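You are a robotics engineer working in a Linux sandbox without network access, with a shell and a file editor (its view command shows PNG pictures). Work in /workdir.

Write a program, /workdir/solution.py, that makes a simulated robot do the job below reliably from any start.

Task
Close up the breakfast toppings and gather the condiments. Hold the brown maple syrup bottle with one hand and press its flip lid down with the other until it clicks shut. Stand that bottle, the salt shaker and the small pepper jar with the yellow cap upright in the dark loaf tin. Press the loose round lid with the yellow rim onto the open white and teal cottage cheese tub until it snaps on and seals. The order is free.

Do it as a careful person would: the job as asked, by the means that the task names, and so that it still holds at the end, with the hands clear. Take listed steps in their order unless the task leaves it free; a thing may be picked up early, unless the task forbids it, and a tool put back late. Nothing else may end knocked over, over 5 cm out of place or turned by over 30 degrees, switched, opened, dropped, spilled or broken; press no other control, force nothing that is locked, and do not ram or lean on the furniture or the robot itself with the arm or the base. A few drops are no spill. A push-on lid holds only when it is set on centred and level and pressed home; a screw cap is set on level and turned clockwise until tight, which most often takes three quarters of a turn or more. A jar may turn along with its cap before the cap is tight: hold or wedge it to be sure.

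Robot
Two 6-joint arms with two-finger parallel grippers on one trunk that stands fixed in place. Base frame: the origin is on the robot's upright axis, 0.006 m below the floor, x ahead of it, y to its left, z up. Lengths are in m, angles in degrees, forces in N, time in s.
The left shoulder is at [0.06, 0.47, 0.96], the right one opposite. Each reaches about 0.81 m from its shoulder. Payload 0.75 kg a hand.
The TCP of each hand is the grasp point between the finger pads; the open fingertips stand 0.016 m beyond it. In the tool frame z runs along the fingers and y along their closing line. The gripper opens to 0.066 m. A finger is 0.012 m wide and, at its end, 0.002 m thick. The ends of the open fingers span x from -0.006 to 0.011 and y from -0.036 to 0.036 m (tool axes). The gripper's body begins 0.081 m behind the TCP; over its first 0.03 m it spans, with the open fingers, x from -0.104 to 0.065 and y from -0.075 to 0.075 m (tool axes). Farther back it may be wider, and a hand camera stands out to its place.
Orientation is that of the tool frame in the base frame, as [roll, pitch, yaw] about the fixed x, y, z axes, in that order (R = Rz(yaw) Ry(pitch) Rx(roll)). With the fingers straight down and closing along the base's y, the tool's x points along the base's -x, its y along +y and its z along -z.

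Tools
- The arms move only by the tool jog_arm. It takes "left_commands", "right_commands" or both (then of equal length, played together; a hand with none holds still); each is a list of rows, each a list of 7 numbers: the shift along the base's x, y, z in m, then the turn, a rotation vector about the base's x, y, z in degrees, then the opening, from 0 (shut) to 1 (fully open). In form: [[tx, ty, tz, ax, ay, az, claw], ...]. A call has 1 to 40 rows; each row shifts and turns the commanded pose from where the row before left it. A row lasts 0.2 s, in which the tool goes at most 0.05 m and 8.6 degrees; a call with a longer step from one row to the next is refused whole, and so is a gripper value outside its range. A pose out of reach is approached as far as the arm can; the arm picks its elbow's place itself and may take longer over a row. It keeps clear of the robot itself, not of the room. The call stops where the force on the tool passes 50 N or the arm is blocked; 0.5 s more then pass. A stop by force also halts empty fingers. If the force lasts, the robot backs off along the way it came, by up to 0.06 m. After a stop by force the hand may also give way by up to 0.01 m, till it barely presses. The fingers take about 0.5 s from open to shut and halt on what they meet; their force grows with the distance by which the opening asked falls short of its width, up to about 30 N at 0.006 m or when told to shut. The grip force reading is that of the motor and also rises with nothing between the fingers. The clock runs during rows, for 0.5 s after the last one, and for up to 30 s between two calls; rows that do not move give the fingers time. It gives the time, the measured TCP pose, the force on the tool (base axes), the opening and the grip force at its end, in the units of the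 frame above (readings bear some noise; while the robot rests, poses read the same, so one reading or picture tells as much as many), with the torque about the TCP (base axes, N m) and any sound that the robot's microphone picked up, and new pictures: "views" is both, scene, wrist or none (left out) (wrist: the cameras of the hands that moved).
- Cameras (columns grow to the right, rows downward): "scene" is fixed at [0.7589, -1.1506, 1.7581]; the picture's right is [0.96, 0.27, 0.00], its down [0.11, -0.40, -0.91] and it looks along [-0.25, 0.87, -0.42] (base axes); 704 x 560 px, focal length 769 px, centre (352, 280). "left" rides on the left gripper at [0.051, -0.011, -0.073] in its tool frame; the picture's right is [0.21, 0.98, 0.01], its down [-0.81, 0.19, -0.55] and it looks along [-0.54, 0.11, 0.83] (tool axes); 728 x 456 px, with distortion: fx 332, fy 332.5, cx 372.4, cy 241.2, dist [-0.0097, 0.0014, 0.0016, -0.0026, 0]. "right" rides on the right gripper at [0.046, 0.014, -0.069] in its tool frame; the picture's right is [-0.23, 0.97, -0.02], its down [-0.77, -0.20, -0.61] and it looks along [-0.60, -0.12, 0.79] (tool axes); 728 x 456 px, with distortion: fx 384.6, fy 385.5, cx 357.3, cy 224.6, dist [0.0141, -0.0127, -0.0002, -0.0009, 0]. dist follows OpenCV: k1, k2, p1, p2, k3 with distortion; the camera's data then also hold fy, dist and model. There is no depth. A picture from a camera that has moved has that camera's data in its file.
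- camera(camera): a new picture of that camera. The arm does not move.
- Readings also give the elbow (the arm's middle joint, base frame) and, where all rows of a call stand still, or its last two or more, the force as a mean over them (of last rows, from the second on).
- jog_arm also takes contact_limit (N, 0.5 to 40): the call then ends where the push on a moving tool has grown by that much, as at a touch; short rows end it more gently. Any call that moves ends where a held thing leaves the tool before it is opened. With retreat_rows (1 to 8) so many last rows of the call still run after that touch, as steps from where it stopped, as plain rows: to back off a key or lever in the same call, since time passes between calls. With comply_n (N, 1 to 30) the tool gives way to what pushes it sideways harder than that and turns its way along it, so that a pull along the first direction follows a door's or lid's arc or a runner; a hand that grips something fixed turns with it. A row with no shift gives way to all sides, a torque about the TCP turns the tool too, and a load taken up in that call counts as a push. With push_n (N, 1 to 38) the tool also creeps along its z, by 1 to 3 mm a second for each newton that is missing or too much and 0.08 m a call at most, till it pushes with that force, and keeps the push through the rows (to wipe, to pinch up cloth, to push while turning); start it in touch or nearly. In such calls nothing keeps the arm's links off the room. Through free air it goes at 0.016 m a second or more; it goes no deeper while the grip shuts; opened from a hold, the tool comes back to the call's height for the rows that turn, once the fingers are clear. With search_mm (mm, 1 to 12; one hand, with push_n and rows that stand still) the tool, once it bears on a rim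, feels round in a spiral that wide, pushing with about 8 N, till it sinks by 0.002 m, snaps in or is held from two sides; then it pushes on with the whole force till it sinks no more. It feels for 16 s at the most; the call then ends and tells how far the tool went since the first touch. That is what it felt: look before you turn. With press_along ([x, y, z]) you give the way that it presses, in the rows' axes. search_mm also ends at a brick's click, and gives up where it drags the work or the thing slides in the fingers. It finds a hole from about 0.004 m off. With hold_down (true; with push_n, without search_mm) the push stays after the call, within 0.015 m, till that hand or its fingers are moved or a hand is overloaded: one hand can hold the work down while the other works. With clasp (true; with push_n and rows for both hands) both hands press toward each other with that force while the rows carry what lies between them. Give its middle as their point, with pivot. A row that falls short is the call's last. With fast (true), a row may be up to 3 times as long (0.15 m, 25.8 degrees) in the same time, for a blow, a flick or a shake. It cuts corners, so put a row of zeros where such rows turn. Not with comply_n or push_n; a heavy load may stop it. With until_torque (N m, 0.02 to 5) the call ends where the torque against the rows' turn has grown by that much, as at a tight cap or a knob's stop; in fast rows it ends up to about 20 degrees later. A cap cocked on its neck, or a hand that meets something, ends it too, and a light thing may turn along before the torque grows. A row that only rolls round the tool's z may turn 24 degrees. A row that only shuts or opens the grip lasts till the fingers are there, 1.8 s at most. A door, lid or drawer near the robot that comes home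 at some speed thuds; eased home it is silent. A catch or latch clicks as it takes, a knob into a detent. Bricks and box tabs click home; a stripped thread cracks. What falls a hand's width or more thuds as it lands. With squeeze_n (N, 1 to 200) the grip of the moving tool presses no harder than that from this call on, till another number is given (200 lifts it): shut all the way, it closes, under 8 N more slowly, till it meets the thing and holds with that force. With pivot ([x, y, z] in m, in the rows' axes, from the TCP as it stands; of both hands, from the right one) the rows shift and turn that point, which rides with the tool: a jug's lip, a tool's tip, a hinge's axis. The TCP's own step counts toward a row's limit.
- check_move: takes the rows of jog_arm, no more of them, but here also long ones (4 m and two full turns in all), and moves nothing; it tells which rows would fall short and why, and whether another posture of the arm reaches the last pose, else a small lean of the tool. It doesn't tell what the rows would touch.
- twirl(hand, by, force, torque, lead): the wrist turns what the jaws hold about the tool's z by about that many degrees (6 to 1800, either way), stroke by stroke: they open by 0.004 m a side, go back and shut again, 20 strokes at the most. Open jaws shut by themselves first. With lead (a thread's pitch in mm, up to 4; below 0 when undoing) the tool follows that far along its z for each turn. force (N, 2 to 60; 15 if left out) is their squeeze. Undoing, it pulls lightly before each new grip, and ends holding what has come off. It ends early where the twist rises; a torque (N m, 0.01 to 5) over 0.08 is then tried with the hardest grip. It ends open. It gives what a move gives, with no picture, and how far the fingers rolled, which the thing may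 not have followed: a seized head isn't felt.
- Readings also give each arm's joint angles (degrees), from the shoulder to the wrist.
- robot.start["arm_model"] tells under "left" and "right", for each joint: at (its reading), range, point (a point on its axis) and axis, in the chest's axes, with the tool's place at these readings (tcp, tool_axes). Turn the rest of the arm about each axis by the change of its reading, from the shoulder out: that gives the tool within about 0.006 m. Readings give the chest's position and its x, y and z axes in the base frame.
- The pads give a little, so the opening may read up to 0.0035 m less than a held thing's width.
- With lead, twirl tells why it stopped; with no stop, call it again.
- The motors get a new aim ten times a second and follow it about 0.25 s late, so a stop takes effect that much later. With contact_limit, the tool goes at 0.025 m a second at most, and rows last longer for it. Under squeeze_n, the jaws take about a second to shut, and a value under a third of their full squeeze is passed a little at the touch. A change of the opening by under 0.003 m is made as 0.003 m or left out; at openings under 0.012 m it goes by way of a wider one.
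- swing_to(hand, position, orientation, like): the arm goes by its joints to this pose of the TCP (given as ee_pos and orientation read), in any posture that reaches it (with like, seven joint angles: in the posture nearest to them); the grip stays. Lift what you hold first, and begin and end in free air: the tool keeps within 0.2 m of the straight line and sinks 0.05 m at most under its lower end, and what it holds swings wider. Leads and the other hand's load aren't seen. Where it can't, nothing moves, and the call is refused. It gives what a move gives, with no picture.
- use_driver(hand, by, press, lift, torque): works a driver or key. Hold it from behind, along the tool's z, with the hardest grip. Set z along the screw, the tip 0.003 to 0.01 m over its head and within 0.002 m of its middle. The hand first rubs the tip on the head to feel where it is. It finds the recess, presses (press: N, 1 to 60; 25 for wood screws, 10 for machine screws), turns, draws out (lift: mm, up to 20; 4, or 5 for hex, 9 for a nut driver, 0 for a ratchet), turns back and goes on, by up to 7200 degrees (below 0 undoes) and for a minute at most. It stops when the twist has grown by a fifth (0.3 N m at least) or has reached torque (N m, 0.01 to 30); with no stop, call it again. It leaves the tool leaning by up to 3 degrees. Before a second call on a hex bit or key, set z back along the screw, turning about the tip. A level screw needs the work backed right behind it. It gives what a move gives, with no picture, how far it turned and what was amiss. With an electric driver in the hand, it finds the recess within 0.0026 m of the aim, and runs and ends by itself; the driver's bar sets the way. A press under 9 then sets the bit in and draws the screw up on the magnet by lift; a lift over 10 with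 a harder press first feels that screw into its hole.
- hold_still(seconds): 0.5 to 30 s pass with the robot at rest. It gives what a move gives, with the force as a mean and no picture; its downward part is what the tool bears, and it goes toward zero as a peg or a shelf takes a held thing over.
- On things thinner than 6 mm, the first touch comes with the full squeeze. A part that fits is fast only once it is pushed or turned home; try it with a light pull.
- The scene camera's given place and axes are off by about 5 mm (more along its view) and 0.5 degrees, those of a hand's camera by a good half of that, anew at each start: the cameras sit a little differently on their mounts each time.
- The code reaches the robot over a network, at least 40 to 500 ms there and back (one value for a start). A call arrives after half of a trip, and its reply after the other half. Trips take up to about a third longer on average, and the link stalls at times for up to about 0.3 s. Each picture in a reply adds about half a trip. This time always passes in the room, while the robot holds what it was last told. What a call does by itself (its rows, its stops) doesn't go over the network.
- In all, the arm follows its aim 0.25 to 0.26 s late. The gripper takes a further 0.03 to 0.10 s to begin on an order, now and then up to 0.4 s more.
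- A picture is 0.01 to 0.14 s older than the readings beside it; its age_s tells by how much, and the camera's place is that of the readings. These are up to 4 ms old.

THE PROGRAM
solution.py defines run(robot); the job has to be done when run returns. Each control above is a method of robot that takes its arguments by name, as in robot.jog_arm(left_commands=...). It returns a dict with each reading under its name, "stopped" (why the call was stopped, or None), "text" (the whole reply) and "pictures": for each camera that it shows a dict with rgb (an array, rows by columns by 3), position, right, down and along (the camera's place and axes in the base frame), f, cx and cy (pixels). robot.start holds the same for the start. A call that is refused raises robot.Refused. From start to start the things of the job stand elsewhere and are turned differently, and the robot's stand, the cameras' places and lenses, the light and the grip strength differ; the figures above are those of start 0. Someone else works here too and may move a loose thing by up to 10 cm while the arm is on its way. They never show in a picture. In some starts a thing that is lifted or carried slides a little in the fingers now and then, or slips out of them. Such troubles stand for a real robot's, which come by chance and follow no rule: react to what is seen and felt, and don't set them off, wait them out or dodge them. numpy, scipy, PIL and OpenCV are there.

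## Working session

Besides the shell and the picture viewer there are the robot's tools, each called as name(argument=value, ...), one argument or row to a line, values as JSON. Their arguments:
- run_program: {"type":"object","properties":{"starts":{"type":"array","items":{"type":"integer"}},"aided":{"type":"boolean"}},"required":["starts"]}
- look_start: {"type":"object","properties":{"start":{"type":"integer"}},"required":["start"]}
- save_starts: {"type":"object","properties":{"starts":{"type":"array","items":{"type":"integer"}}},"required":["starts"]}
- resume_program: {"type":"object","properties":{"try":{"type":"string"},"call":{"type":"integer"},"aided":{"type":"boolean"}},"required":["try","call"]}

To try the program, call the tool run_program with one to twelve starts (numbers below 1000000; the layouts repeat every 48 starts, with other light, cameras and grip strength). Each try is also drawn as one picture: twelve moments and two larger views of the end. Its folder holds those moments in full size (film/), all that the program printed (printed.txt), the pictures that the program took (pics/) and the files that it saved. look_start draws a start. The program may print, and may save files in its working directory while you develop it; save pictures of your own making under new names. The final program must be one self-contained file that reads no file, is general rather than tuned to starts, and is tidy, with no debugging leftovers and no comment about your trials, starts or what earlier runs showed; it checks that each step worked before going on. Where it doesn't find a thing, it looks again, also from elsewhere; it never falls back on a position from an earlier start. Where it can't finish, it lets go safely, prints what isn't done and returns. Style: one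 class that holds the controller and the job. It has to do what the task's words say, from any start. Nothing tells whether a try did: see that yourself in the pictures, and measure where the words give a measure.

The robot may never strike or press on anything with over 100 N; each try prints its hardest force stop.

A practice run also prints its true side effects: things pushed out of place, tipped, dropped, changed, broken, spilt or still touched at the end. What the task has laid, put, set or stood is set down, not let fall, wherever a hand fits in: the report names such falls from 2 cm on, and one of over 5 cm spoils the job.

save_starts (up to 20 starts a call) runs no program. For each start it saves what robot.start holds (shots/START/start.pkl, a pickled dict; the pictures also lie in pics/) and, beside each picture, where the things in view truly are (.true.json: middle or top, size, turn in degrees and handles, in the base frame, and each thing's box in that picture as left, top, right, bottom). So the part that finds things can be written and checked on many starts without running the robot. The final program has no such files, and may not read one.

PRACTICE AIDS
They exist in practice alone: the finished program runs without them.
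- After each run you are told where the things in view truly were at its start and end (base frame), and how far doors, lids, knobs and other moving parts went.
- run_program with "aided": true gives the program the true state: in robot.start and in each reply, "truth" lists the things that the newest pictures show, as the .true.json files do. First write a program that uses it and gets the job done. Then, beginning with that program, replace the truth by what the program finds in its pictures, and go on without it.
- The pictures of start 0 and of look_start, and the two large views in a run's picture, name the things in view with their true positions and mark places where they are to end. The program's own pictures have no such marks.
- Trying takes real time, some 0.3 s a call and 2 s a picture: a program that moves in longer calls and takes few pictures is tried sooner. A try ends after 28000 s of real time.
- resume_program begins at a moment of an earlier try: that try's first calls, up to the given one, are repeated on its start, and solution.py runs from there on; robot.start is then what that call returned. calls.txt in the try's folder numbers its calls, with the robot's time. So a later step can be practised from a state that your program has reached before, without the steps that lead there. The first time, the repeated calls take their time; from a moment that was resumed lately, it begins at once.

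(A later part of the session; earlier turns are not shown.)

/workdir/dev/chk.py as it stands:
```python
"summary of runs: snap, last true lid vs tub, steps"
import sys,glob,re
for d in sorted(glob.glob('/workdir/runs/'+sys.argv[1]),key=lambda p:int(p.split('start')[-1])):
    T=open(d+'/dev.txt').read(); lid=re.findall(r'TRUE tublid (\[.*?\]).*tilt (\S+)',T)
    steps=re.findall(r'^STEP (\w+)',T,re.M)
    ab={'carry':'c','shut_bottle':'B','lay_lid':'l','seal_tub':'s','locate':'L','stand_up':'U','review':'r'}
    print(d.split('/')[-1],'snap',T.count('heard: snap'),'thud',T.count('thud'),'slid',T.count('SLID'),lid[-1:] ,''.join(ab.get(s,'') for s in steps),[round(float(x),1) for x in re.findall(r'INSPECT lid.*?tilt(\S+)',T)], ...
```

run_program(
  starts=[1104,1105,1106,1107,1108,1109,1110,1111,1112,1113,1114,1115],
  aided=true,
)

```text
start 1104: the program ran to its end; ended at 570 s after 230 calls; force stops 0; side effects: none; picture: runs/079_start1104/film.png
truly, at the start (base frame, m): maple flavor bottle middle [0.45, 0.551, 1.017], turned -43.0 degrees; maple flavor bottle flip lid middle [0.474, 0.577, 1.123], turned to 126.0 degrees (shut 0.0, open 150.0); loaf tin top [0.674, 0.608, 0.933], turned -6.0 degrees; spice jar middle [0.355, 0.768, 0.982], turned 1.0 degrees; salt shaker middle [0.307, 0.295, 0.972], turned 141.0 degrees; dairy tub middle [0.504, 0.235, 0.987], turned -17.0 degrees; pastry blender middle [0.417, -0.33, 0.944], turned -94.0 degrees; lid middle [0.355, 0.768, 1.03], turned 1.0 degrees; kitchen scale tare button middle [0.572, -0.394, 0.949], slid to -0.0 (shut 0.0, open 0.002); lid middle [0.36, 0.131, 0.933], turned -50.0 degrees; kitchen scale middle [0.665, -0.336, 0.938], turned -91.0 degrees; loaf tin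 middle [0.674, 0.608, 0.966], turned -6.0 degrees; flour ramekin middle [0.367, -0.082, 0.953], turned -69.0 degrees
truly, at the end (base frame, m): maple flavor bottle middle [0.601, 0.614, 1.022], turned -91.0 degrees; maple flavor bottle flip lid middle [0.601, 0.614, 1.116], turned to -0.0 degrees (shut 0.0, open 150.0); loaf tin top [0.674, 0.608, 0.933], turned -6.0 degrees; spice jar middle [0.665, 0.607, 0.986], turned -65.0 degrees; salt shaker middle [0.721, 0.601, 0.977], turned 113.0 degrees; dairy tub middle [0.503, 0.235, 0.987], turned -17.0 degrees; pastry blender middle [0.417, -0.33, 0.944], turned -94.0 degrees; lid middle [0.503, 0.235, 1.044], turned -26.0 degrees; kitchen scale tare button middle [0.572, -0.394, 0.949], slid to -0.0 (shut 0.0, open 0.002)
truly, parts that move: maple flavor bottle flip lid turns from 0 (shut) to 150 (open) degrees: 126 at the start, -0 to 126.1 on the way, -0 at the end; kitchen scale tare button slides from 0 (shut) to 2 (open) mm: -0 at the start, -0 to -0 on the way, -0 at the end; island middle drawer slides from 0 (shut) to 429 (open) mm: 0 at the start, 0 to 0 on the way, 0 at the end; island right drawer slides from 0 (shut) to 429 (open) mm: 0 at the start, 0 to 0 on the way, 0 at the end
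All done.

start 1105: the program ran to its end; ended at 527 s after 203 calls; force stops 0; side effects: none; picture: runs/079_start1105/film.png
truly, at the start (base frame, m): maple flavor bottle middle [0.359, 0.012, 0.975], turned -98.0 degrees; maple flavor bottle flip lid middle [0.395, 0.007, 1.073], turned to 137.3 degrees (shut 0.0, open 150.0); spice jar middle [0.48, 0.266, 0.94], turned -63.0 degrees; salt shaker middle [0.287, -0.074, 0.937], turned 20.0 degrees; dairy tub middle [0.484, -0.208, 0.945], turned -16.0 degrees; flour ramekin middle [0.411, -0.506, 0.913], turned -67.0 degrees; rolling pin middle [0.37, 0.603, 0.918], turned -58.0 degrees; lid middle [0.48, 0.266, 0.986], turned -63.0 degrees; lid middle [0.35, -0.267, 0.894], turned -95.0 degrees; pastry blender middle [0.428, -0.773, 0.902], turned -91.0 degrees
truly, at the end (base frame, m): maple flavor bottle middle [0.491, 0.064, 0.979], turned -147.0 degrees; maple flavor bottle flip lid middle [0.491, 0.064, 1.069], turned to -0.0 degrees (shut 0.0, open 150.0); loaf tin top [0.543, 0.039, 0.893], turned 158.0 degrees; spice jar middle [0.541, 0.037, 0.945], turned -167.0 degrees; salt shaker middle [0.613, 0.014, 0.941], turned 16.0 degrees; dairy tub middle [0.476, -0.207, 0.945], turned -17.0 degrees; rolling pin middle [0.37, 0.603, 0.918], turned -58.0 degrees; flour ramekin middle [0.411, -0.506, 0.913], turned -67.0 degrees; lid middle [0.476, -0.207, 1.001], turned -113.0 degrees
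truly, parts that move: maple flavor bottle flip lid turns from 0 (shut) to 150 (open) degrees: 137.3 at the start, -0 to 137.4 on the way, -0 at the end; island middle drawer slides from 0 (shut) to 413 (open) mm: 0 at the start, 0 to 0 on the way, 0 at the end; island left drawer slides from 0 (shut) to 413 (open) mm: 0 at the start, 0 to 0 on the way, 0 at the end; island right drawer slides from 0 (shut) to 413 (open) mm: 0 at the start, 0 to 0 on the way, 0 at the end
All done.

start 1106: the program ran to its end; ended at 550 s after 228 calls; force stops 0; side effects: none; picture: runs/079_start1106/film.png
truly, at the start (base frame, m): maple flavor bottle middle [0.302, 0.664, 0.997], turned -77.0 degrees; maple flavor bottle flip lid middle [0.338, 0.673, 1.099], turned to 134.7 degrees (shut 0.0, open 150.0); spice jar middle [0.385, 0.449, 0.961], turned 141.0 degrees; salt shaker middle [0.392, 0.724, 0.954], turned 101.0 degrees; dairy tub middle [0.598, 0.345, 0.966], turned -144.0 degrees; lid middle [0.385, 0.449, 1.009], turned 141.0 degrees; pastry blender middle [0.501, -0.299, 0.923], turned -86.0 degrees; lid middle [0.427, 0.214, 0.913], turned -58.0 degrees; kitchen scale tare button middle [0.663, -0.339, 0.929], slid to -0.0 (shut 0.0, open 0.002)
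truly, at the end (base frame, m): maple flavor bottle middle [0.533, 0.672, 1.001], turned -67.0 degrees; maple flavor bottle flip lid middle [0.533, 0.672, 1.094], turned to -0.0 degrees (shut 0.0, open 150.0); spice jar middle [0.574, 0.723, 0.966], turned -105.0 degrees; salt shaker middle [0.611, 0.78, 0.958], turned -144.0 degrees; dairy tub middle [0.599, 0.344, 0.966], turned -144.0 degrees; pastry blender middle [0.501, -0.299, 0.923], turned -86.0 degrees; lid middle [0.599, 0.344, 1.023], turned -38.0 degrees; lid middle [0.574, 0.723, 1.013], turned -105.0 degrees
truly, parts that move: maple flavor bottle flip lid turns from 0 (shut) to 150 (open) degrees: 134.7 at the start, -0 to 134.7 on the way, -0 at the end; kitchen scale tare button slides from 0 (shut) to 2 (open) mm: -0 at the start, -0 to -0 on the way, -0 at the end; island middle drawer slides from 0 (shut) to 426 (open) mm: 0 at the start, 0 to 0 on the way, 0 at the end; island right drawer slides from 0 (shut) to 426 (open) mm: 0 at the start, 0 to 0 on the way, 0 at the end
All done.

start 1107: the program ran to its end; ended at 588 s after 204 calls; force stops 0; side effects: none; picture: runs/079_start1107/film.png
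truly, at the start (base frame, m): maple flavor bottle middle [0.321, -0.012, 0.985], turned -155.0 degrees; maple flavor bottle flip lid middle [0.338, -0.047, 1.08], turned to 147.7 degrees (shut 0.0, open 150.0); spice jar middle [0.325, 0.345, 0.951], turned 128.0 degrees; salt shaker middle [0.259, -0.085, 0.945], turned 101.0 degrees; dairy tub middle [0.524, -0.204, 0.955], turned 153.0 degrees; lid middle [0.325, 0.345, 0.997], turned 128.0 degrees; rolling pin middle [0.4, 0.581, 0.928], turned -120.0 degrees; flour ramekin middle [0.307, -0.66, 0.922], turned -112.0 degrees; cereal bowl middle [0.555, -0.389, 0.934], turned -78.0 degrees; lid middle [0.303, -0.202, 0.903], turned -129.0 degrees; butter pack middle [0.619, -0.531, 0.918], turned -115.0 degrees; teaspoon middle [0.558, -0.635, 0.906], turned -34.0 degrees; pastry blender middle [0.374, -0.809, 0.913], turned -94.0 degrees
truly, at the end (base frame, m): maple flavor bottle middle [0.473, -0.01, 0.989], turned 139.0 degrees; maple flavor bottle flip lid middle [0.474, -0.01, 1.08], turned to -0.0 degrees (shut 0.0, open 150.0); loaf tin top [0.519, 0.032, 0.903], turned -142.0 degrees; spice jar middle [0.52, 0.03, 0.955], turned 27.0 degrees; salt shaker middle [0.575, 0.073, 0.95], turned 82.0 degrees; dairy tub middle [0.525, -0.204, 0.955], turned 153.0 degrees; rolling pin middle [0.4, 0.581, 0.928], turned -120.0 degrees; flour ramekin middle [0.307, -0.66, 0.922], turned -112.0 degrees; cereal bowl middle [0.555, -0.389, 0.934], turned -78.0 degrees; lid middle [0.525, -0.204, 1.011], turned -134.0 degrees
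truly, parts that move: maple flavor bottle flip lid turns from 0 (shut) to 150 (open) degrees: 147.7 at the start, -0 to 147.8 on the way, -0 at the end; kitchen scale tare button slides from 0 (shut) to 2 (open) mm: -0 at the start, -0 to -0 on the way, -0 at the end; island middle drawer slides from 0 (shut) to 416 (open) mm: 0 at the start, 0 to 0 on the way, 0 at the end; island right drawer slides from 0 (shut) to 416 (open) mm: 0 at the start, 0 to 0 on the way, 0 at the end
All done.

start 1108: the program ran to its end; ended at 633 s after 243 calls; force stops 0; side effects: none; picture: runs/079_start1108/film.png
truly, at the start (base frame, m): maple flavor bottle middle [0.407, 0.043, 1.005], turned 30.0 degrees; maple flavor bottle flip lid middle [0.391, 0.07, 1.112], turned to 110.7 degrees (shut 0.0, open 150.0); spice jar middle [0.357, 0.117, 0.97], turned -13.0 degrees; salt shaker middle [0.419, -0.112, 0.963], turned -108.0 degrees; dairy tub middle [0.61, -0.107, 0.975], turned 84.0 degrees; rolling pin middle [0.347, 0.548, 0.947], turned -56.0 degrees; lid middle [0.438, -0.28, 0.922], turned -92.0 degrees; lid middle [0.357, 0.117, 1.017], turned -13.0 degrees; flour ramekin middle [0.537, -0.681, 0.942], turned -44.0 degrees; biscuit ring middle [0.66, 0.437, 0.957], turned -2.0 degrees; loaf tin middle [0.587, 0.233, 0.954], turned -1.0 degrees; cereal bowl middle [0.653, -0.319, 0.955], turned -57.0 degrees
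truly, at the end (base frame, m): maple flavor bottle middle [0.526, 0.236, 1.009], turned 58.0 degrees; maple flavor bottle flip lid middle [0.526, 0.236, 1.102], turned to -0.0 degrees (shut 0.0, open 150.0); spice jar middle [0.586, 0.233, 0.974], turned 6.0 degrees; salt shaker middle [0.657, 0.221, 0.967], turned -90.0 degrees; dairy tub middle [0.603, -0.106, 0.975], turned 84.0 degrees; rolling pin middle [0.347, 0.548, 0.947], turned -56.0 degrees
truly, parts that move: maple flavor bottle flip lid turns from 0 (shut) to 150 (open) degrees: 110.7 at the start, -0 to 110.7 on the way, -0 at the end; island middle drawer slides from 0 (shut) to 423 (open) mm: 0 at the start, 0 to 0 on the way, 0 at the end
All done.

start 1109: the program ran to its end; ended at 492 s after 197 calls; force stops 0; side effects: none; picture: runs/079_start1109/film.png
truly, at the start (base frame, m): maple flavor bottle middle [0.312, 0.079, 0.912], turned 171.0 degrees; maple flavor bottle flip lid middle [0.307, 0.045, 1.003], turned to 139.9 degrees (shut 0.0, open 150.0); loaf tin top [0.568, 0.179, 0.836], turned 94.0 degrees; spice jar middle [0.319, 0.307, 0.88], turned 70.0 degrees; salt shaker middle [0.336, -0.002, 0.878], turned 131.0 degrees; dairy tub middle [0.507, -0.123, 0.885], turned 15.0 degrees; lid middle [0.319, 0.307, 0.923], turned 70.0 degrees; lid middle [0.32, -0.161, 0.837], turned -98.0 degrees; loaf tin middle [0.568, 0.179, 0.866], turned 94.0 degrees; cereal bowl middle [0.572, -0.246, 0.867], turned -52.0 degrees
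truly, at the end (base frame, m): maple flavor bottle middle [0.565, 0.231, 0.916], turned 154.0 degrees; maple flavor bottle flip lid middle [0.565, 0.231, 1.0], turned to -0.0 degrees (shut 0.0, open 150.0); spice jar middle [0.571, 0.177, 0.884], turned 164.0 degrees; salt shaker middle [0.581, 0.116, 0.882], turned 105.0 degrees; dairy tub middle [0.507, -0.124, 0.885], turned 15.0 degrees; flour ramekin middle [0.345, -0.442, 0.854], turned -138.0 degrees; rolling pin middle [0.367, 0.584, 0.857], turned -98.0 degrees
truly, parts that move: maple flavor bottle flip lid turns from 0 (shut) to 150 (open) degrees: 139.9 at the start, -0 to 139.9 on the way, -0 at the end; island middle drawer slides from 0 (shut) to 384 (open) mm: 0 at the start, 0 to 0 on the way, 0 at the end
All done.

start 1110: the program ran to its end; ended at 1374 s after 332 calls; force stops 0; side effects: syrup bottle tipped; syrup bottle was dropped, not set down; maple flavor bottle was let fall 9 cm into its place; picture: runs/079_start1110/film.png
truly, at the start (base frame, m): maple flavor bottle middle [0.372, 0.163, 0.998], turned -84.0 degrees; maple flavor bottle flip lid middle [0.404, 0.167, 1.103], turned to 115.8 degrees (shut 0.0, open 150.0); spice jar middle [0.461, -0.031, 0.963], turned 51.0 degrees; salt shaker middle [0.446, 0.223, 0.953], turned -54.0 degrees; dairy tub middle [0.586, -0.138, 0.968], turned -178.0 degrees; flour ramekin middle [0.484, -0.484, 0.934], turned -72.0 degrees; pastry blender middle [0.476, -0.721, 0.925], turned -92.0 degrees; rolling pin middle [0.536, 0.695, 0.938], turned -81.0 degrees; lid middle [0.444, -0.179, 0.915], turned -93.0 degrees; cereal bowl middle [0.637, -0.35, 0.945], turned -95.0 degrees; teaspoon middle [0.604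, -0.587, 0.917], turned -5.0 degrees
truly, at the end (base frame, m): maple flavor bottle middle [0.374, 0.272, 0.948], turned 0.0 degrees; maple flavor bottle flip lid middle [0.412, 0.376, 0.944], turned to 116.1 degrees (shut 0.0, open 150.0); spice jar middle [0.602, 0.198, 0.967], turned 26.0 degrees; salt shaker middle [0.577, 0.129, 0.958], turned 3.0 degrees; dairy tub middle [0.575, -0.135, 0.968], turned -179.0 degrees; flour ramekin middle [0.484, -0.484, 0.934], turned -72.0 degrees; pastry blender middle [0.476, -0.721, 0.925], turned -92.0 degrees
truly, parts that move: maple flavor bottle flip lid turns from 0 (shut) to 150 (open) degrees: 115.8 at the start, 115.8 to 116.1 on the way, 116.1 at the end; island middle drawer slides from 0 (shut) to 420 (open) mm: 0 at the start, 0 to 0 on the way, 0 at the end; island right drawer slides from 0 (shut) to 420 (open) mm: 0 at the start, 0 to 0 on the way, 0 at the end
Trouble: a move fell short: stopped in row 6 (left hand): the held thing left the tool; the commanded pose is now the measured one
Trouble: the bottle is not to be seen
Trouble: the bottle is not to be seen
Trouble: the bottle is not to be seen
Trouble: the bottle is not to be seen
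Trouble: the bottle is not where it was
Trouble: the bottle is not to be seen
Trouble: the bottle is not to be seen
Trouble: the bottle is not to be seen
gave up (dev)

start 1111: the program ran to its end; ended at 536 s after 190 calls; force stops 0; side effects: none; picture: runs/079_start1111/film.png
truly, at the start (base frame, m): maple flavor bottle middle [0.278, 0.165, 0.989], turned -56.0 degrees; maple flavor bottle flip lid middle [0.302, 0.181, 1.097], turned to 104.6 degrees (shut 0.0, open 150.0); loaf tin top [0.523, 0.111, 0.905], turned 136.0 degrees; spice jar middle [0.269, 0.357, 0.954], turned -137.0 degrees; salt shaker middle [0.324, -0.058, 0.947], turned 174.0 degrees; dairy tub middle [0.474, -0.113, 0.959], turned -156.0 degrees; lid middle [0.269, 0.357, 1.001], turned -137.0 degrees; flour ramekin middle [0.375, -0.633, 0.925], turned -137.0 degrees; rolling pin middle [0.364, 0.665, 0.931], turned -89.0 degrees; lid middle [0.355, -0.217, 0.906], turned -141.0 degrees; teaspoon middle [0.576, -0.515, 0.908], turned 20.0 degrees; pastry blender middle [0.421, -0.793, 0.914], turned -89.0 degrees; cereal bowl middle [0.64, -0.315, 0.94], turned -126.0 degrees
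truly, at the end (base frame, m): maple flavor bottle middle [0.482, 0.152, 0.993], turned 17.0 degrees; maple flavor bottle flip lid middle [0.482, 0.152, 1.086], turned to -0.0 degrees (shut 0.0, open 150.0); loaf tin top [0.523, 0.111, 0.905], turned 136.0 degrees; spice jar middle [0.528, 0.107, 0.958], turned 140.0 degrees; salt shaker middle [0.574, 0.06, 0.951], turned 151.0 degrees; dairy tub middle [0.474, -0.113, 0.959], turned -156.0 degrees; flour ramekin middle [0.375, -0.633, 0.925], turned -137.0 degrees; rolling pin middle [0.364, 0.665, 0.931], turned -89.0 degrees
truly, parts that move: maple flavor bottle flip lid turns from 0 (shut) to 150 (open) degrees: 104.6 at the start, -0 to 104.6 on the way, -0 at the end; island middle drawer slides from 0 (shut) to 423 (open) mm: 0 at the start, 0 to 0 on the way, 0 at the end; island left drawer slides from 0 (shut) to 423 (open) mm: -0 at the start, -0 to -0 on the way, -0 at the end; island right drawer slides from 0 (shut) to 423 (open) mm: 0 at the start, 0 to 0 on the way, 0 at the end
All done.

start 1112: the program ran to its end; ended at 1169 s after 347 calls; force stops 0; side effects: syrup bottle tipped; syrup bottle was dropped, not set down; picture: runs/079_start1112/film.png
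truly, at the start (base frame, m): maple flavor bottle middle [0.369, 0.166, 1.013], turned -133.0 degrees; maple flavor bottle flip lid middle [0.389, 0.147, 1.123], turned to 100.0 degrees (shut 0.0, open 150.0); spice jar middle [0.376, 0.45, 0.978], turned 114.0 degrees; salt shaker middle [0.438, -0.025, 0.974], turned -108.0 degrees; dairy tub middle [0.565, -0.093, 0.983], turned 158.0 degrees; lid middle [0.376, 0.45, 1.025], turned 114.0 degrees; flour ramekin middle [0.57, -0.512, 0.949], turned -94.0 degrees; rolling pin middle [0.391, 0.748, 0.952], turned -84.0 degrees; pastry blender middle [0.596, -0.713, 0.939], turned -84.0 degrees; lid middle [0.449, -0.142, 0.929], turned -81.0 degrees
truly, at the end (base frame, m): maple flavor bottle middle [0.439, 0.259, 0.962], turned 140.0 degrees; maple flavor bottle flip lid middle [0.527, 0.329, 0.964], turned to 100.1 degrees (shut 0.0, open 150.0); loaf tin top [0.664, 0.139, 0.928], turned -20.0 degrees; spice jar middle [0.652, 0.145, 0.982], turned 154.0 degrees; salt shaker middle [0.713, 0.122, 0.979], turned -128.0 degrees; dairy tub middle [0.566, -0.093, 0.983], turned 158.0 degrees; flour ramekin middle [0.57, -0.512, 0.949], turned -94.0 degrees
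truly, parts that move: maple flavor bottle flip lid turns from 0 (shut) to 150 (open) degrees: 100 at the start, 100 to 100.1 on the way, 100.1 at the end; island middle drawer slides from 0 (shut) to 427 (open) mm: 0 at the start, 0 to 0 on the way, 0 at the end; island left drawer slides from 0 (shut) to 427 (open) mm: 0 at the start, 0 to 0 on the way, 0 at the end; island right drawer slides from 0 (shut) to 427 (open) mm: 0 at the start, 0 to 0 on the way, 0 at the end
Trouble: a move fell short: stopped in row 8 (left hand): the held thing left the tool; the commanded pose is now the measured one
Trouble: a move fell short: stopped in row 5 (left hand): the held thing left the tool; the commanded pose is now the measured one
Trouble: the fingers missed the jar
Trouble: a move fell short: stopped in row 5 (left hand): the held thing left the tool; the commanded pose is now the measured one
Trouble: a move fell short: out of reach
Trouble: the bottle is not to be seen
Trouble: the bottle is not to be seen
Trouble: the bottle is not to be seen
Trouble: the bottle is not where it was
gave up (dev)

start 1113: the program ran to its end; ended at 775 s after 265 calls; force stops 0; side effects: none; picture: runs/079_start1113/film.png
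truly, at the start (base frame, m): maple flavor bottle middle [0.444, -0.436, 0.989], turned 92.0 degrees; maple flavor bottle flip lid middle [0.408, -0.437, 1.09], turned to 132.0 degrees (shut 0.0, open 150.0); loaf tin top [0.64, -0.575, 0.906], turned -1.0 degrees; spice jar middle [0.372, -0.62, 0.954], turned 52.0 degrees; salt shaker middle [0.638, -0.268, 0.948], turned -20.0 degrees; dairy tub middle [0.487, -0.726, 0.959], turned -140.0 degrees; lid middle [0.372, -0.62, 1.001], turned 52.0 degrees
truly, at the end (base frame, m): maple flavor bottle middle [0.582, -0.572, 0.993], turned 57.0 degrees; maple flavor bottle flip lid middle [0.582, -0.572, 1.085], turned to -0.0 degrees (shut 0.0, open 150.0); spice jar middle [0.646, -0.576, 0.959], turned 11.0 degrees; salt shaker middle [0.711, -0.574, 0.952], turned -1.0 degrees; dairy tub middle [0.483, -0.73, 0.959], turned -142.0 degrees; lid middle [0.483, -0.73, 1.015], turned -56.0 degrees
truly, parts that move: maple flavor bottle flip lid turns from 0 (shut) to 150 (open) degrees: 132 at the start, -0 to 132.1 on the way, -0 at the end; island left drawer slides from 0 (shut) to 419 (open) mm: 0 at the start, 0 to 0 on the way, 0 at the end; island middle drawer slides from 0 (shut) to 419 (open) mm: 0 at the start, 0 to 0 on the way, 0 at the end; island right drawer slides from 0 (shut) to 419 (open) mm: 0 at the start, 0 to 0 on the way, 0 at the end
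All done.

start 1114: the program ran to its end; ended at 657 s after 244 calls; force stops 0; side effects: none; picture: runs/079_start1114/film.png
truly, at the start (base frame, m): maple flavor bottle middle [0.296, 0.139, 0.965], turned -116.0 degrees; maple flavor bottle flip lid middle [0.327, 0.124, 1.065], turned to 129.2 degrees (shut 0.0, open 150.0); loaf tin top [0.559, 0.075, 0.884], turned -170.0 degrees; spice jar middle [0.317, -0.005, 0.931], turned -152.0 degrees; salt shaker middle [0.372, 0.274, 0.925], turned 69.0 degrees; dairy tub middle [0.399, -0.133, 0.936], turned 128.0 degrees; lid middle [0.317, -0.005, 0.977], turned -152.0 degrees; flour ramekin middle [0.375, -0.614, 0.903], turned -54.0 degrees; teaspoon middle [0.461, -0.527, 0.887], turned -58.0 degrees; lid middle [0.292, -0.254, 0.884], turned -56.0 degrees; cereal bowl middle [0.556, -0.344, 0.915], turned -61.0 degrees; pastry blender middle [0.366, -0.77, 0.893], turned -94.0 degrees; loaf tin middle [0.559, 0.075, 0.916], turned -170.0 degrees
truly, at the end (base frame, m): maple flavor bottle middle [0.483, 0.063, 0.969], turned -41.0 degrees; maple flavor bottle flip lid middle [0.483, 0.062, 1.059], turned to -0.0 degrees (shut 0.0, open 150.0); loaf tin top [0.559, 0.075, 0.884], turned -170.0 degrees; spice jar middle [0.559, 0.078, 0.935], turned 135.0 degrees; salt shaker middle [0.629, 0.076, 0.929], turned 138.0 degrees; dairy tub middle [0.386, -0.073, 0.936], turned 129.0 degrees; flour ramekin middle [0.375, -0.614, 0.903], turned -54.0 degrees; teaspoon middle [0.461, -0.527, 0.887], turned -58.0 degrees; cereal bowl middle [0.556, -0.344, 0.915], turned -61.0 degrees
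truly, parts that move: maple flavor bottle flip lid turns from 0 (shut) to 150 (open) degrees: 129.2 at the start, -0 to 129.2 on the way, -0 at the end; kitchen scale tare button slides from 0 (shut) to 2 (open) mm: -0 at the start, -0 to -0 on the way, -0 at the end; island middle drawer slides from 0 (shut) to 411 (open) mm: 0 at the start, 0 to 0 on the way, 0 at the end; island left drawer slides from 0 (shut) to 411 (open) mm: 0 at the start, 0 to 0 on the way, 0 at the end; island right drawer slides from 0 (shut) to 411 (open) mm: 0 at the start, 0 to 0 on the way, 0 at the end
Trouble: something was moved
All done.

start 1115: the program ran to its end; ended at 790 s after 288 calls; force stops 0; side effects: none; picture: runs/079_start1115/film.png
truly, at the start (base frame, m): maple flavor bottle middle [0.471, -0.35, 0.998], turned -53.0 degrees; maple flavor bottle flip lid middle [0.502, -0.327, 1.097], turned to 142.8 degrees (shut 0.0, open 150.0); loaf tin top [0.733, -0.584, 0.913], turned 38.0 degrees; spice jar middle [0.514, -0.597, 0.962], turned -124.0 degrees; salt shaker middle [0.645, -0.306, 0.954], turned -77.0 degrees; dairy tub middle [0.451, -0.66, 0.967], turned 149.0 degrees; lid middle [0.514, -0.597, 1.01], turned -124.0 degrees
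truly, at the end (base frame, m): maple flavor bottle middle [0.675, -0.626, 1.002], turned -67.0 degrees; maple flavor bottle flip lid middle [0.674, -0.626, 1.096], turned to -0.0 degrees (shut 0.0, open 150.0); loaf tin top [0.724, -0.582, 0.913], turned 42.0 degrees; spice jar middle [0.719, -0.587, 0.967], turned -18.0 degrees; salt shaker middle [0.767, -0.539, 0.959], turned -53.0 degrees; dairy tub middle [0.45, -0.662, 0.967], turned 145.0 degrees; lid middle [0.45, -0.662, 1.024], turned -84.0 degrees
truly, parts that move: maple flavor bottle flip lid turns from 0 (shut) to 150 (open) degrees: 142.8 at the start, -0 to 142.9 on the way, -0 at the end; island middle drawer slides from 0 (shut) to 427 (open) mm: 0 at the start, 0 to 0 on the way, 0 at the end; island right drawer slides from 0 (shut) to 427 (open) mm: 0 at the start, 0 to 0 on the way, 0 at the end
Trouble: a move is out of reach
All done.
```

```bash
cd /workdir/dev && python chk.py '079*' | cut -c1-330; cat seg.sh; ls ../runs/079_start1110 | head -40; grep -n "STEP\|TROUBLE\|PLAN\|LOCATED\|LOAD" ../runs/079_start1110/dev.txt | cut -c1-260 | head -50
```

```text
079_start1104 snap 1 thud 0 slid 1 [('[0.503, 0.234, 1.046]', '0')] ccBBcllsssr [3.9, 0.2, 0.1] [] []
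079_start1105 snap 1 thud 0 slid 1 [('[0.476, -0.207, 1.001]', '0')] ccBBcllssr [0.2, 0.1] [] []
079_start1106 snap 1 thud 0 slid 1 [('[0.599, 0.344, 1.023]', '0')] ccBBcllsssr [6.0, 0.2, 0.3] [] []
079_start1107 snap 1 thud 0 slid 2 [('[0.525, -0.204, 1.012]', '0')] ccBBcllssr [0.2, 0.0] [] []
079_start1108 snap 1 thud 0 slid 0 [('[0.603, -0.106, 1.033]', '0')] ccBcllsssssr [6.0, 5.8, 4.6, 0.2, 0.1] [] []
079_start1109 snap 1 thud 0 slid 0 [('[0.507, -0.124, 0.936]', '0')] ccBcllssr [0.1, 0.4] [] []
079_start1110 snap 1 thud 0 slid 0 [('[0.576, -0.134, 1.026]', '1')] ccBLLLLLllsssrBLLLrL [6.3, 0.8, 0.2] ['a move fell short: stopped in row 6 (left hand): t', "the bottle is not to be seen')", "the bottle is not to be seen')", "the bottle is not to be seen')", "the bottle is not to be seen')", "the bottle is not where it was')
079_start1111 snap 1 thud 0 slid 1 [('[0.474, -0.113, 1.017]', '0')] ccBcllssr [0.2, 0.3] [] []
079_start1112 snap 1 thud 0 slid 1 [('[0.566, -0.093, 1.04]', '0')] ccLULULUcBLLLLLllssrBL [0.1, 0.3] ['a move fell short: stopped in row 8 (left hand): t', 'a move fell short: stopped in row 5 (left hand): t', "the fingers missed the jar')", 'a move fell short: stopped in row 5 (left hand): t', "a move fell short: out of reach'
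079_start1113 snap 1 thud 0 slid 1 [('[0.48, -0.73, 1.017]', '0')] ccBBcllsssr [4.3, 0.3, 0.2] [] []
079_start1114 snap 1 thud 0 slid 2 [('[0.386, -0.073, 0.992]', '0')] ccBBcLLcllsssr [3.3, 0.2, 0.3] ["something was moved')"] ['tub']
079_start1115 snap 1 thud 0 slid 3 [('[0.45, -0.663, 1.026]', '0')] cccBBcllsssr [4.9, 0.1, 0.1] ["a move is out of reach')"] []
# seg.sh run pattern before after
n=$(grep -n "$2" ../runs/$1/dev.txt | head -1 | cut -d: -f1); sed -n "$((n-$3)),$((n+$4))p" ../runs/$1/dev.txt | grep -v "take_pictures\|^STATE" | sed 's/stopped in row [0-9]* //; s/; the commanded.*//; s/lead_clasp.step_clasp.//; s/take_steps.//' | cut -c1-${5:-190}
calls.txt
dev.txt
film
film.png
log.pkl
pics
printed.txt
s110.pkl
s128.pkl
s146.pkl
s151.pkl
s164.pkl
s204.pkl
s21.pkl
s220.pkl
s239.pkl
s245.pkl
s252.pkl
s256.pkl
s274.pkl
s292.pkl
s310.pkl
s316.pkl
s332.pkl
s39.pkl
s59.pkl
s74.pkl
s92.pkl
solution.py
1:STEP take_stock []
31:STEP carry ['salt']
32:PLAN salt 2.1 l h0.068 l30 r0 c0.7 q[-22.  10.  98. -30.  59.  71.] -> l h0.068 l30 r0 c1.2 q[-35.  33.  62.   5.  56.  -9.] [0.5744 0.1317 0.9126]
45:LOAD salt same vs true [-0.  -0.6  0.3] 0 2
58:LOCATED salt [0.5785 0.129  0.9126] yaw-107 tilt0.0 fit0.41/0.44 s2.6 shift [ 4.1 -2.7  0. ]
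60:STEP carry ['jar']
61:PLAN jar 1.3 l h0.072 l45 r0 c0.2 q[-60.  37.  61.  35.  51. -55.] -> l h0.072 l45 r0 c1.1 q[-21.  26.  79. -31.  38.  45.] [0.6048 0.1959 0.9126]
75:LOAD jar same vs true [ 5.2 -1.5  1. ] 1 1
92:LOCATED jar [0.6028 0.1977 0.9126] yaw-107 tilt0.0 fit0.72/0.66 s2.7 shift [-2.   1.8  0. ]
94:STEP shut_bottle []
95:PLAN bottle 3.8 l h0.169 l45 r0 c0.4 q[-63.   1.  96.  44.  70. -80.] -> l h0.169 l45 r0 c0.4 q[-47.  21.  69. -34.  59.  52.] [ 0.375  -0.0147  0.9078]
110:TROUBLE RuntimeError('a move fell short: stopped in row 6 (left hand): the held thing left the tool; the commanded pose is now the measured one')
111:STEP let_go ['left']
116:STEP let_go ['right']
119:STEP locate ['bottle']
136:TROUBLE RuntimeError('the bottle is not to be seen')
137:STEP let_go ['left']
139:STEP let_go ['right']
142:STEP locate ['bottle']
159:TROUBLE RuntimeError('the bottle is not to be seen')
160:STEP let_go ['left']
162:STEP let_go ['right']
165:STEP locate ['bottle']
182:TROUBLE RuntimeError('the bottle is not to be seen')
183:STEP let_go ['left']
185:STEP let_go ['right']
188:STEP locate ['bottle']
205:TROUBLE RuntimeError('the bottle is not to be seen')
206:STEP let_go ['left']
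208:STEP let_go ['right']
211:STEP locate ['lid']
217:LOCATED lid [ 0.4457 -0.1817  0.9078] yaw0 tilt0.0 fit0.79/0.78 s3.0 shift [-0.2 -1.  -0. ]
219:STEP lay_lid []
220:PINCHPLAN 2.4 right [ 0.341  -0.1776  0.9078] [ -2.25  55.   -90.  ]
238:LOCATED lid [ 0.3353 -0.1795  0.9078] yaw0 tilt0.0 fit0.78/0.78 s2.4 shift [-5.7 -2.   0. ]
240:STEP lay_lid []
241:PINCHPLAN 0.1 right [ 0.3353 -0.1795  0.9078] [ -2.25  55.   -90.  ]
308:STEP seal_tub []
331:STEP seal_tub []
354:STEP seal_tub []
363:STEP review []
372:STEP shut_bottle []
373:PLAN bottle 4.3 l h0.169 l30 r0 c0.4 q[-56.   7.  82.  25.  74. -58.] -> l h0.169 l30 r0 c1.1 q[-51.  30.  47. -19.  79.  39.] [ 0.375  -0.0147  0.9078]
376:TROUBLE RuntimeError('the bottle is not where it was')
377:STEP let_go ['left']
379:STEP let_go ['right']
382:STEP locate ['bottle']
399:TROUBLE RuntimeError('the bottle is not to be seen')
400:STEP let_go ['left']
402:STEP let_go ['right']
```

View /workdir/runs/079_start1110/film.png

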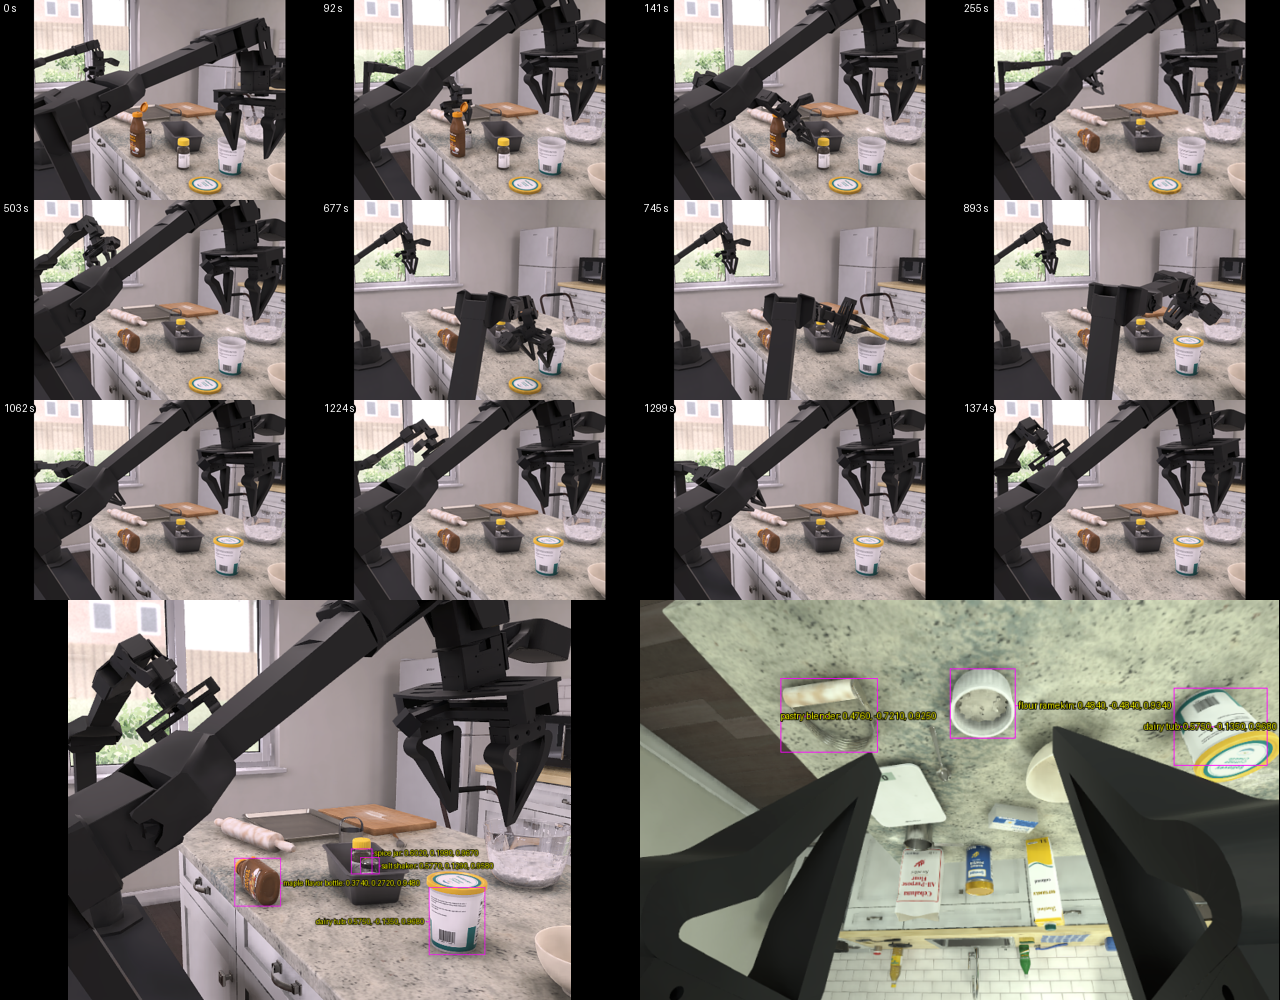

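```bash
cd /workdir/dev && sed -n 94,136p ../runs/079_start1110/dev.txt | cut -c1-260; echo; cat rec.py
```

```text
STEP shut_bottle []
PLAN bottle 3.8 l h0.169 l45 r0 c0.4 q[-63.   1.  96.  44.  70. -80.] -> l h0.169 l45 r0 c0.4 q[-47.  21.  69. -34.  59.  52.] [ 0.375  -0.0147  0.9078]
  #60 203.0 pick_up/grasp/go l40 [0.337, 0.1528, 1.115] F[-1.5, -1.7, 7.2] w0.066 0.0  
  #61 204.2 confirm/confirm/take_pictures l1 [0.337, 0.1528, 1.115] F[-0.7, -1.9, 6.4] w0.066 0.1  
CONFIRM bottle [0.3733 0.1635 0.9078] yaw-84 tilt0.0 fit0.66/0.66 s7.7 shift [0.8 0.4 0. ]
  #62 206.4 pick_up/grasp/line l3 [0.3459, 0.1574, 1.1089] F[-2.4, 1.6, 3.7] w0.0589 0.0  
  #63 208.6 pick_up/grasp/line l6 [0.367, 0.1571, 1.0864] F[0.0, -2.5, 7.8] w0.0589 0.1  
  #64 210.1 grasp/line/settle l3 [0.3682, 0.1581, 1.0848] F[-2.2, 4.0, 0.2] w0.0589 0.0  
  #65 211.7 grasp/line/settle l3 [0.3687, 0.1588, 1.0844] F[3.3, -2.7, 3.1] w0.0589 0.0  
  #66 213.3 grasp/line/settle l3 [0.3683, 0.1601, 1.0861] F[2.2, -1.0, 2.5] w0.0589 0.0  
  #67 215.0 pick_up/grasp/set_fingers l3 [0.3681, 0.1605, 1.0865] F[-0.9, 2.8, 0.8] w0.039 26.1  
      TRUE maple flavor bottle [0.371, 0.165, 0.998] by [-1.  2.  0.] tilt 1 yaw -84.0 
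  #68 216.8 shut_bottle/carry/line l4 [0.3658, 0.1573, 1.1133] F[0.8, -0.9, -11.7] w0.039 26.3  
      TRUE maple flavor bottle [0.367, 0.16, 1.025] by [-4. -5. 27.] tilt 2 yaw -85.0 
  #69 219.4 carry/set_down/go l32 [0.3798, 0.1401, 1.1717] F[0.9, -1.0, 0.5] w0.0 20.0 stopped in row 6 (left hand): the held thing left the tool; the commanded pose is now the measured one ['stopped in row 6 (left hand): the held thing left the tool; the comm
      TRUE maple flavor bottle [0.374, 0.272, 0.948] by [  7. 112. -77.] tilt 90 yaw 0.0 
TROUBLE RuntimeError('a move fell short: stopped in row 6 (left hand): the held thing left the tool; the commanded pose is now the measured one')
STEP let_go ['left']
  #70 220.6 attempt/let_go/relax l1 [0.3798, 0.1401, 1.1717] F[5.0, -5.7, -1.1] w0.0 20.2  
  #71 222.2 attempt/let_go/set_fingers l3 [0.3798, 0.1401, 1.1717] F[3.6, -6.4, -0.6] w0.0 20.7  
  #72 223.7 attempt/let_go/set_fingers l3 [0.3798, 0.1401, 1.1717] F[3.5, -6.7, 0.2] w0.0 20.1  
  #73 225.3 attempt/let_go/set_fingers l3 [0.3798, 0.1401, 1.1717] F[4.4, -6.5, 0.3] w0.0 20.6  
STEP let_go ['right']
  #74 226.4 attempt/let_go/relax r1 [0.2795, -0.4628, 1.2288] F[-0.9, -2.6, -5.7] w0.066 0.0  
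STATE at call 74 cpu 70
STEP locate ['bottle']
  #75 230.1 locate/look_at/go l13 [0.3031, 0.1907, 1.1315] F[7.1, -10.4, 9.4] w0.0655 0.2  
  #76 231.3 locate/look_at/take_pictures l1 [0.3031, 0.1907, 1.1315] F[7.2, -10.8, 9.4] w0.0655 0.1  
  #77 236.7 locate/look_at/go l19 [0.4109, 0.2485, 1.1021] F[-16.0, 2.8, -5.7] w0.0655 0.1  
  #78 237.9 locate/look_at/take_pictures l1 [0.411, 0.2485, 1.1021] F[-15.8, 3.1, -5.2] w0.0655 0.0  
  #79 241.1 locate/look_at/go l9 [0.3552, 0.2611, 1.1679] F[12.3, -1.2, 4.5] w0.0655 0.2  
  #80 242.2 locate/look_at/take_pictures l1 [0.3552, 0.2611, 1.1679] F[11.1, -0.6, 3.6] w0.0655 0.0  
  #81 247.2 locate/look_at/go l17 [0.2545, 0.1159, 1.1669] F[-4.3, 12.6, -9.3] w0.0655 0.1  
  #82 248.4 locate/look_at/take_pictures l1 [0.2545, 0.1159, 1.1669] F[-3.8, 12.6, -9.0] w0.0655 0.0  
  #83 255.2 locate/look_at/go l27 [0.4407, 0.2951, 1.1548] F[-13.9, -0.6, -9.5] w0.0655 0.1  
  #84 256.3 locate/look_at/take_pictures l1 [0.4408, 0.2951, 1.1549] F[-13.4, -0.7, -8.5] w0.0655 0.0  
  #85 288.8 locate/look_at/go l8 [0.454, 0.3193, 1.217] F[-15.0, -3.0, -11.2] w0.0655 0.0  
  #86 289.9 locate/look_at/take_pictures l1 [0.454, 0.3193, 1.217] F[-15.4, -1.4, -11.4] w0.0655 0.0  
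  #87 295.2 locate/look_at/go l19 [0.2298, 0.2523, 1.2252] F[8.4, -2.7, 10.5] w0.0655 0.1  
  #88 296.3 locate/look_at/take_pictures l1 [0.2298, 0.2523, 1.2252] F[7.1, -3.0, 10.6] w0.0655 0.0  
  #89 300.1 locate/look_at/go l13 [0.2222, 0.1227, 1.2428] F[0.3, 9.4, -10.3] w0.0655 0.2  
  #90 301.2 locate/look_at/take_pictures l1 [0.2222, 0.1227, 1.2428] F[0.0, 9.5, -10.1] w0.0655 0.1  
TROUBLE RuntimeError('the bottle is not to be seen')

"dev harness: records every call, logs to a file, keeps state for resumes"
import os
os.environ['OMP_NUM_THREADS']=os.environ['OPENBLAS_NUM_THREADS']='1'
import pickle,sys,time,traceback,numpy as np,cv2
from kin import named
cv2.setNumThreads(1)
np.set_printoptions(precision=4,suppress=True,linewidth=200,legacy='1.25')
LOG=None
def log(*a):
    global LOG
    if LOG is None: LOG=open('dev.txt','w')
    print(*a,file=LOG,flush=True)
class Rec:
    def __init__(s,robot):
        s._r=robot; s.start=robot.start; s.Refused=robot.Refused; s.L=[]; s.keep(robot.start); s.truth=named(robot.start.get('truth') or [])
    def keep(s,r):
        s.L.append({**r,'pictures':{c:{k:v for k,v in p.items() if k!='rgb'} for c,p in (r.get('pictures') or {}).items()}})
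    def __getattr__(s,n):
        f=getattr(s._r,n)
        def g(**kw):
            r=f(**kw); s.keep({**r,'call':(n,kw)}); new=named(r.get('truth') or [])
            hs=[h for h in('left','right') if h+'_commands' in kw or kw.get('hand')==h]
            x=[l for l in r['text'].split('\n') if not l.startswith(('left_','right_','chest','time','head pan','taken')) and 'joints allow' not in l]
            who=[f.name for f in traceback.extract_stack()[-8:-1] if f.name not in('run','<module>','follow','move','g','w')]
            if n!='camera': log(f'  #{len(s.L)-1}',r.get('time_s'),'/'.join(who[-3:]),*[f"{h[0]}{len(kw.get(h+'_commands',[]))} {r[h+'_ee_pos']} F{r[h+'_contact_force']} w{r[h+'_width']} {r[h+'_grasp_force']}" for h in hs],r['stopped'] or '',x or '')
            for k,t in new.items():
                o=s.truth.get(k)
                if o and 'centre' in t and k!='jarlid' and (abs(t['now']-o['now'])>2 if 'now' in t else np.abs(np.subtract(t['centre'],o['centre'])).max()>.0015 or abs(t.get('tilt',0)-o.get('tilt',0))>1):
                    log('      TRUE',k,t['centre'],'by',(np.subtract(t['centre'],o['centre'])*1e3).round(),'tilt',t.get('tilt'),'yaw',t.get('yaw'),t.get('now',''))
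            s.truth.update(new)
            return r
        return g
    def save(s): pickle.dump(s.L,open('log.pkl','wb'))
def dump(j,name=None):
    n=len(j.robot.L)-1
    d={k:v for k,v in vars(j).items() if k not in('robot','views','ties','reading') and not callable(v)}; pickle.dump(d,open(f'{name or "s%d"%n}.pkl','wb')); log('STATE at call',n,'cpu',round(time.process_time()))
def restore(j,path):
    vars(j).update(pickle.load(open(path,'rb')))
    vars(j).setdefault('failures',[])
    vars(j).setdefault('crept',set(('left','right')))
    for t in [*j.things.values(),*j.load.values()]:
        if t: vars(t).setdefault('upturned',False)
```

```bash
cd /workdir/dev && grep -n "STEP\|TROUBLE\|PLAN\|LOCATED\|LOAD\|RIGHTING" ../runs/079_start1112/dev.txt | grep -v let_go | cut -c1-230 | head -42
```

```text
1:STEP take_stock []
31:STEP carry ['salt']
32:PLAN salt 3.4 l h0.068 l60 r0 c0.2 q[-68.  40.  60.  61.  66. -88.] -> l h0.068 l60 r0 c2.7 q[-31.  48.  45.  17.  29. -20.] [0.7105 0.117  0.9269]
47:LOAD salt same vs true [-3.2 -2.  -1.4] 2 2
60:LOCATED salt [0.7124 0.1195 0.9269] yaw-21 tilt0.0 fit0.46/0.46 s2.7 shift [ 1.9  2.6 -0. ]
62:STEP carry ['jar']
63:PLAN jar 2.0 l h0.072 l45 r0 c0.1 q[ 23. -13. 127. -49.  69. 104.] -> l h0.072 l45 r0 c1.9 q[-26.  40.  51. -15.  46.  22.] [0.6551 0.1384 0.9269]
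76:TROUBLE RuntimeError('a move fell short: stopped in row 8 (left hand): the held thing left the tool; the commanded pose is now the measured one')
85:STEP locate ['jar']
103:LOCATED jar [0.3917 0.4061 0.9474] yaw115 tilt90.7 fit0.54/0.69 s10.3 shift [-57.5   2.2  25.5]
105:STEP stand_up ['jar']
106:RIGHTING 1.0 l h0.072 l30 r0 c0.0 q[ 13.   8.  85. -26. 103. 120.] [0.3996 0.4277 0.9219]
119:TROUBLE RuntimeError('a move fell short: stopped in row 5 (left hand): the held thing left the tool; the commanded pose is now the measured one')
128:STEP locate ['jar']
139:LOCATED jar [0.4034 0.4038 0.9449] yaw118 tilt89.9 fit0.61/0.69 s7.0 shift [48.2 19.2 23. ]
141:STEP stand_up ['jar']
142:RIGHTING 1.0 l h0.072 l30 r0 c0.0 q[ 13.   8.  84. -26. 102. 117.] [0.4101 0.4256 0.9219]
154:TROUBLE RuntimeError('the fingers missed the jar')
161:STEP locate ['jar']
172:LOCATED jar [0.4772 0.3297 0.9458] yaw49 tilt90.6 fit0.68/0.69 s6.7 shift [ 73.7 -73.6   0.9]
174:STEP stand_up ['jar']
175:RIGHTING 2.1 l h0.072 l60 r0 c0.0 q[-43. -18. 135.  75.  41. -99.] [0.4546 0.328  0.9219]
204:LOAD jar SLID [-2.4  2.   4.3] [-0.4 -3.   0.7] fit 0.38 vs true [ 0.8 -0.9  0.1] 3 4
217:LOCATED jar [0.4562 0.3269 0.9219] yaw-85 tilt0.0 fit0.68/0.69 s3.0 shift [ 1.6 -1.1  0. ]
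219:STEP carry ['jar']
220:PLAN jar 2.6 l h0.072 l45 r0 c0.4 q[  1.   9. 102. -48.  73. 102.] -> l h0.072 l45 r0 c2.2 q[-26.  40.  51. -15.  46.  22.] [0.6551 0.1384 0.9269]
233:LOAD jar same vs true [ 2.2 -3.7 -0.6] 1 1
250:LOCATED jar [0.6515 0.1418 0.9269] yaw-21 tilt0.0 fit0.70/0.69 s2.0 shift [-3.6  3.4  0. ]
252:STEP shut_bottle []
253:PLAN bottle 4.6 l h0.169 l45 r0 c0.8 q[-45. -13. 109.   3.  40.  -4.] -> l h0.169 l45 r0 c0.7 q[-45.  22.  64. -34.  63.  52.] [ 0.3861 -0.011   0.9219]
264:TROUBLE RuntimeError('a move fell short: stopped in row 5 (left hand): the held thing left the tool; the commanded pose is now the measured one')
273:STEP locate ['bottle']
289:TROUBLE RuntimeError('a move fell short: out of reach')
295:STEP locate ['bottle']
312:TROUBLE RuntimeError('the bottle is not to be seen')
318:STEP locate ['bottle']
335:TROUBLE RuntimeError('the bottle is not to be seen')
341:STEP locate ['bottle']
358:TROUBLE RuntimeError('the bottle is not to be seen')
364:STEP locate ['lid']
370:LOCATED lid [ 0.4481 -0.1455  0.9219] yaw0 tilt0.0 fit0.77/0.66 s3.0 shift [-0.2 -0.8  0. ]
372:STEP lay_lid []
```

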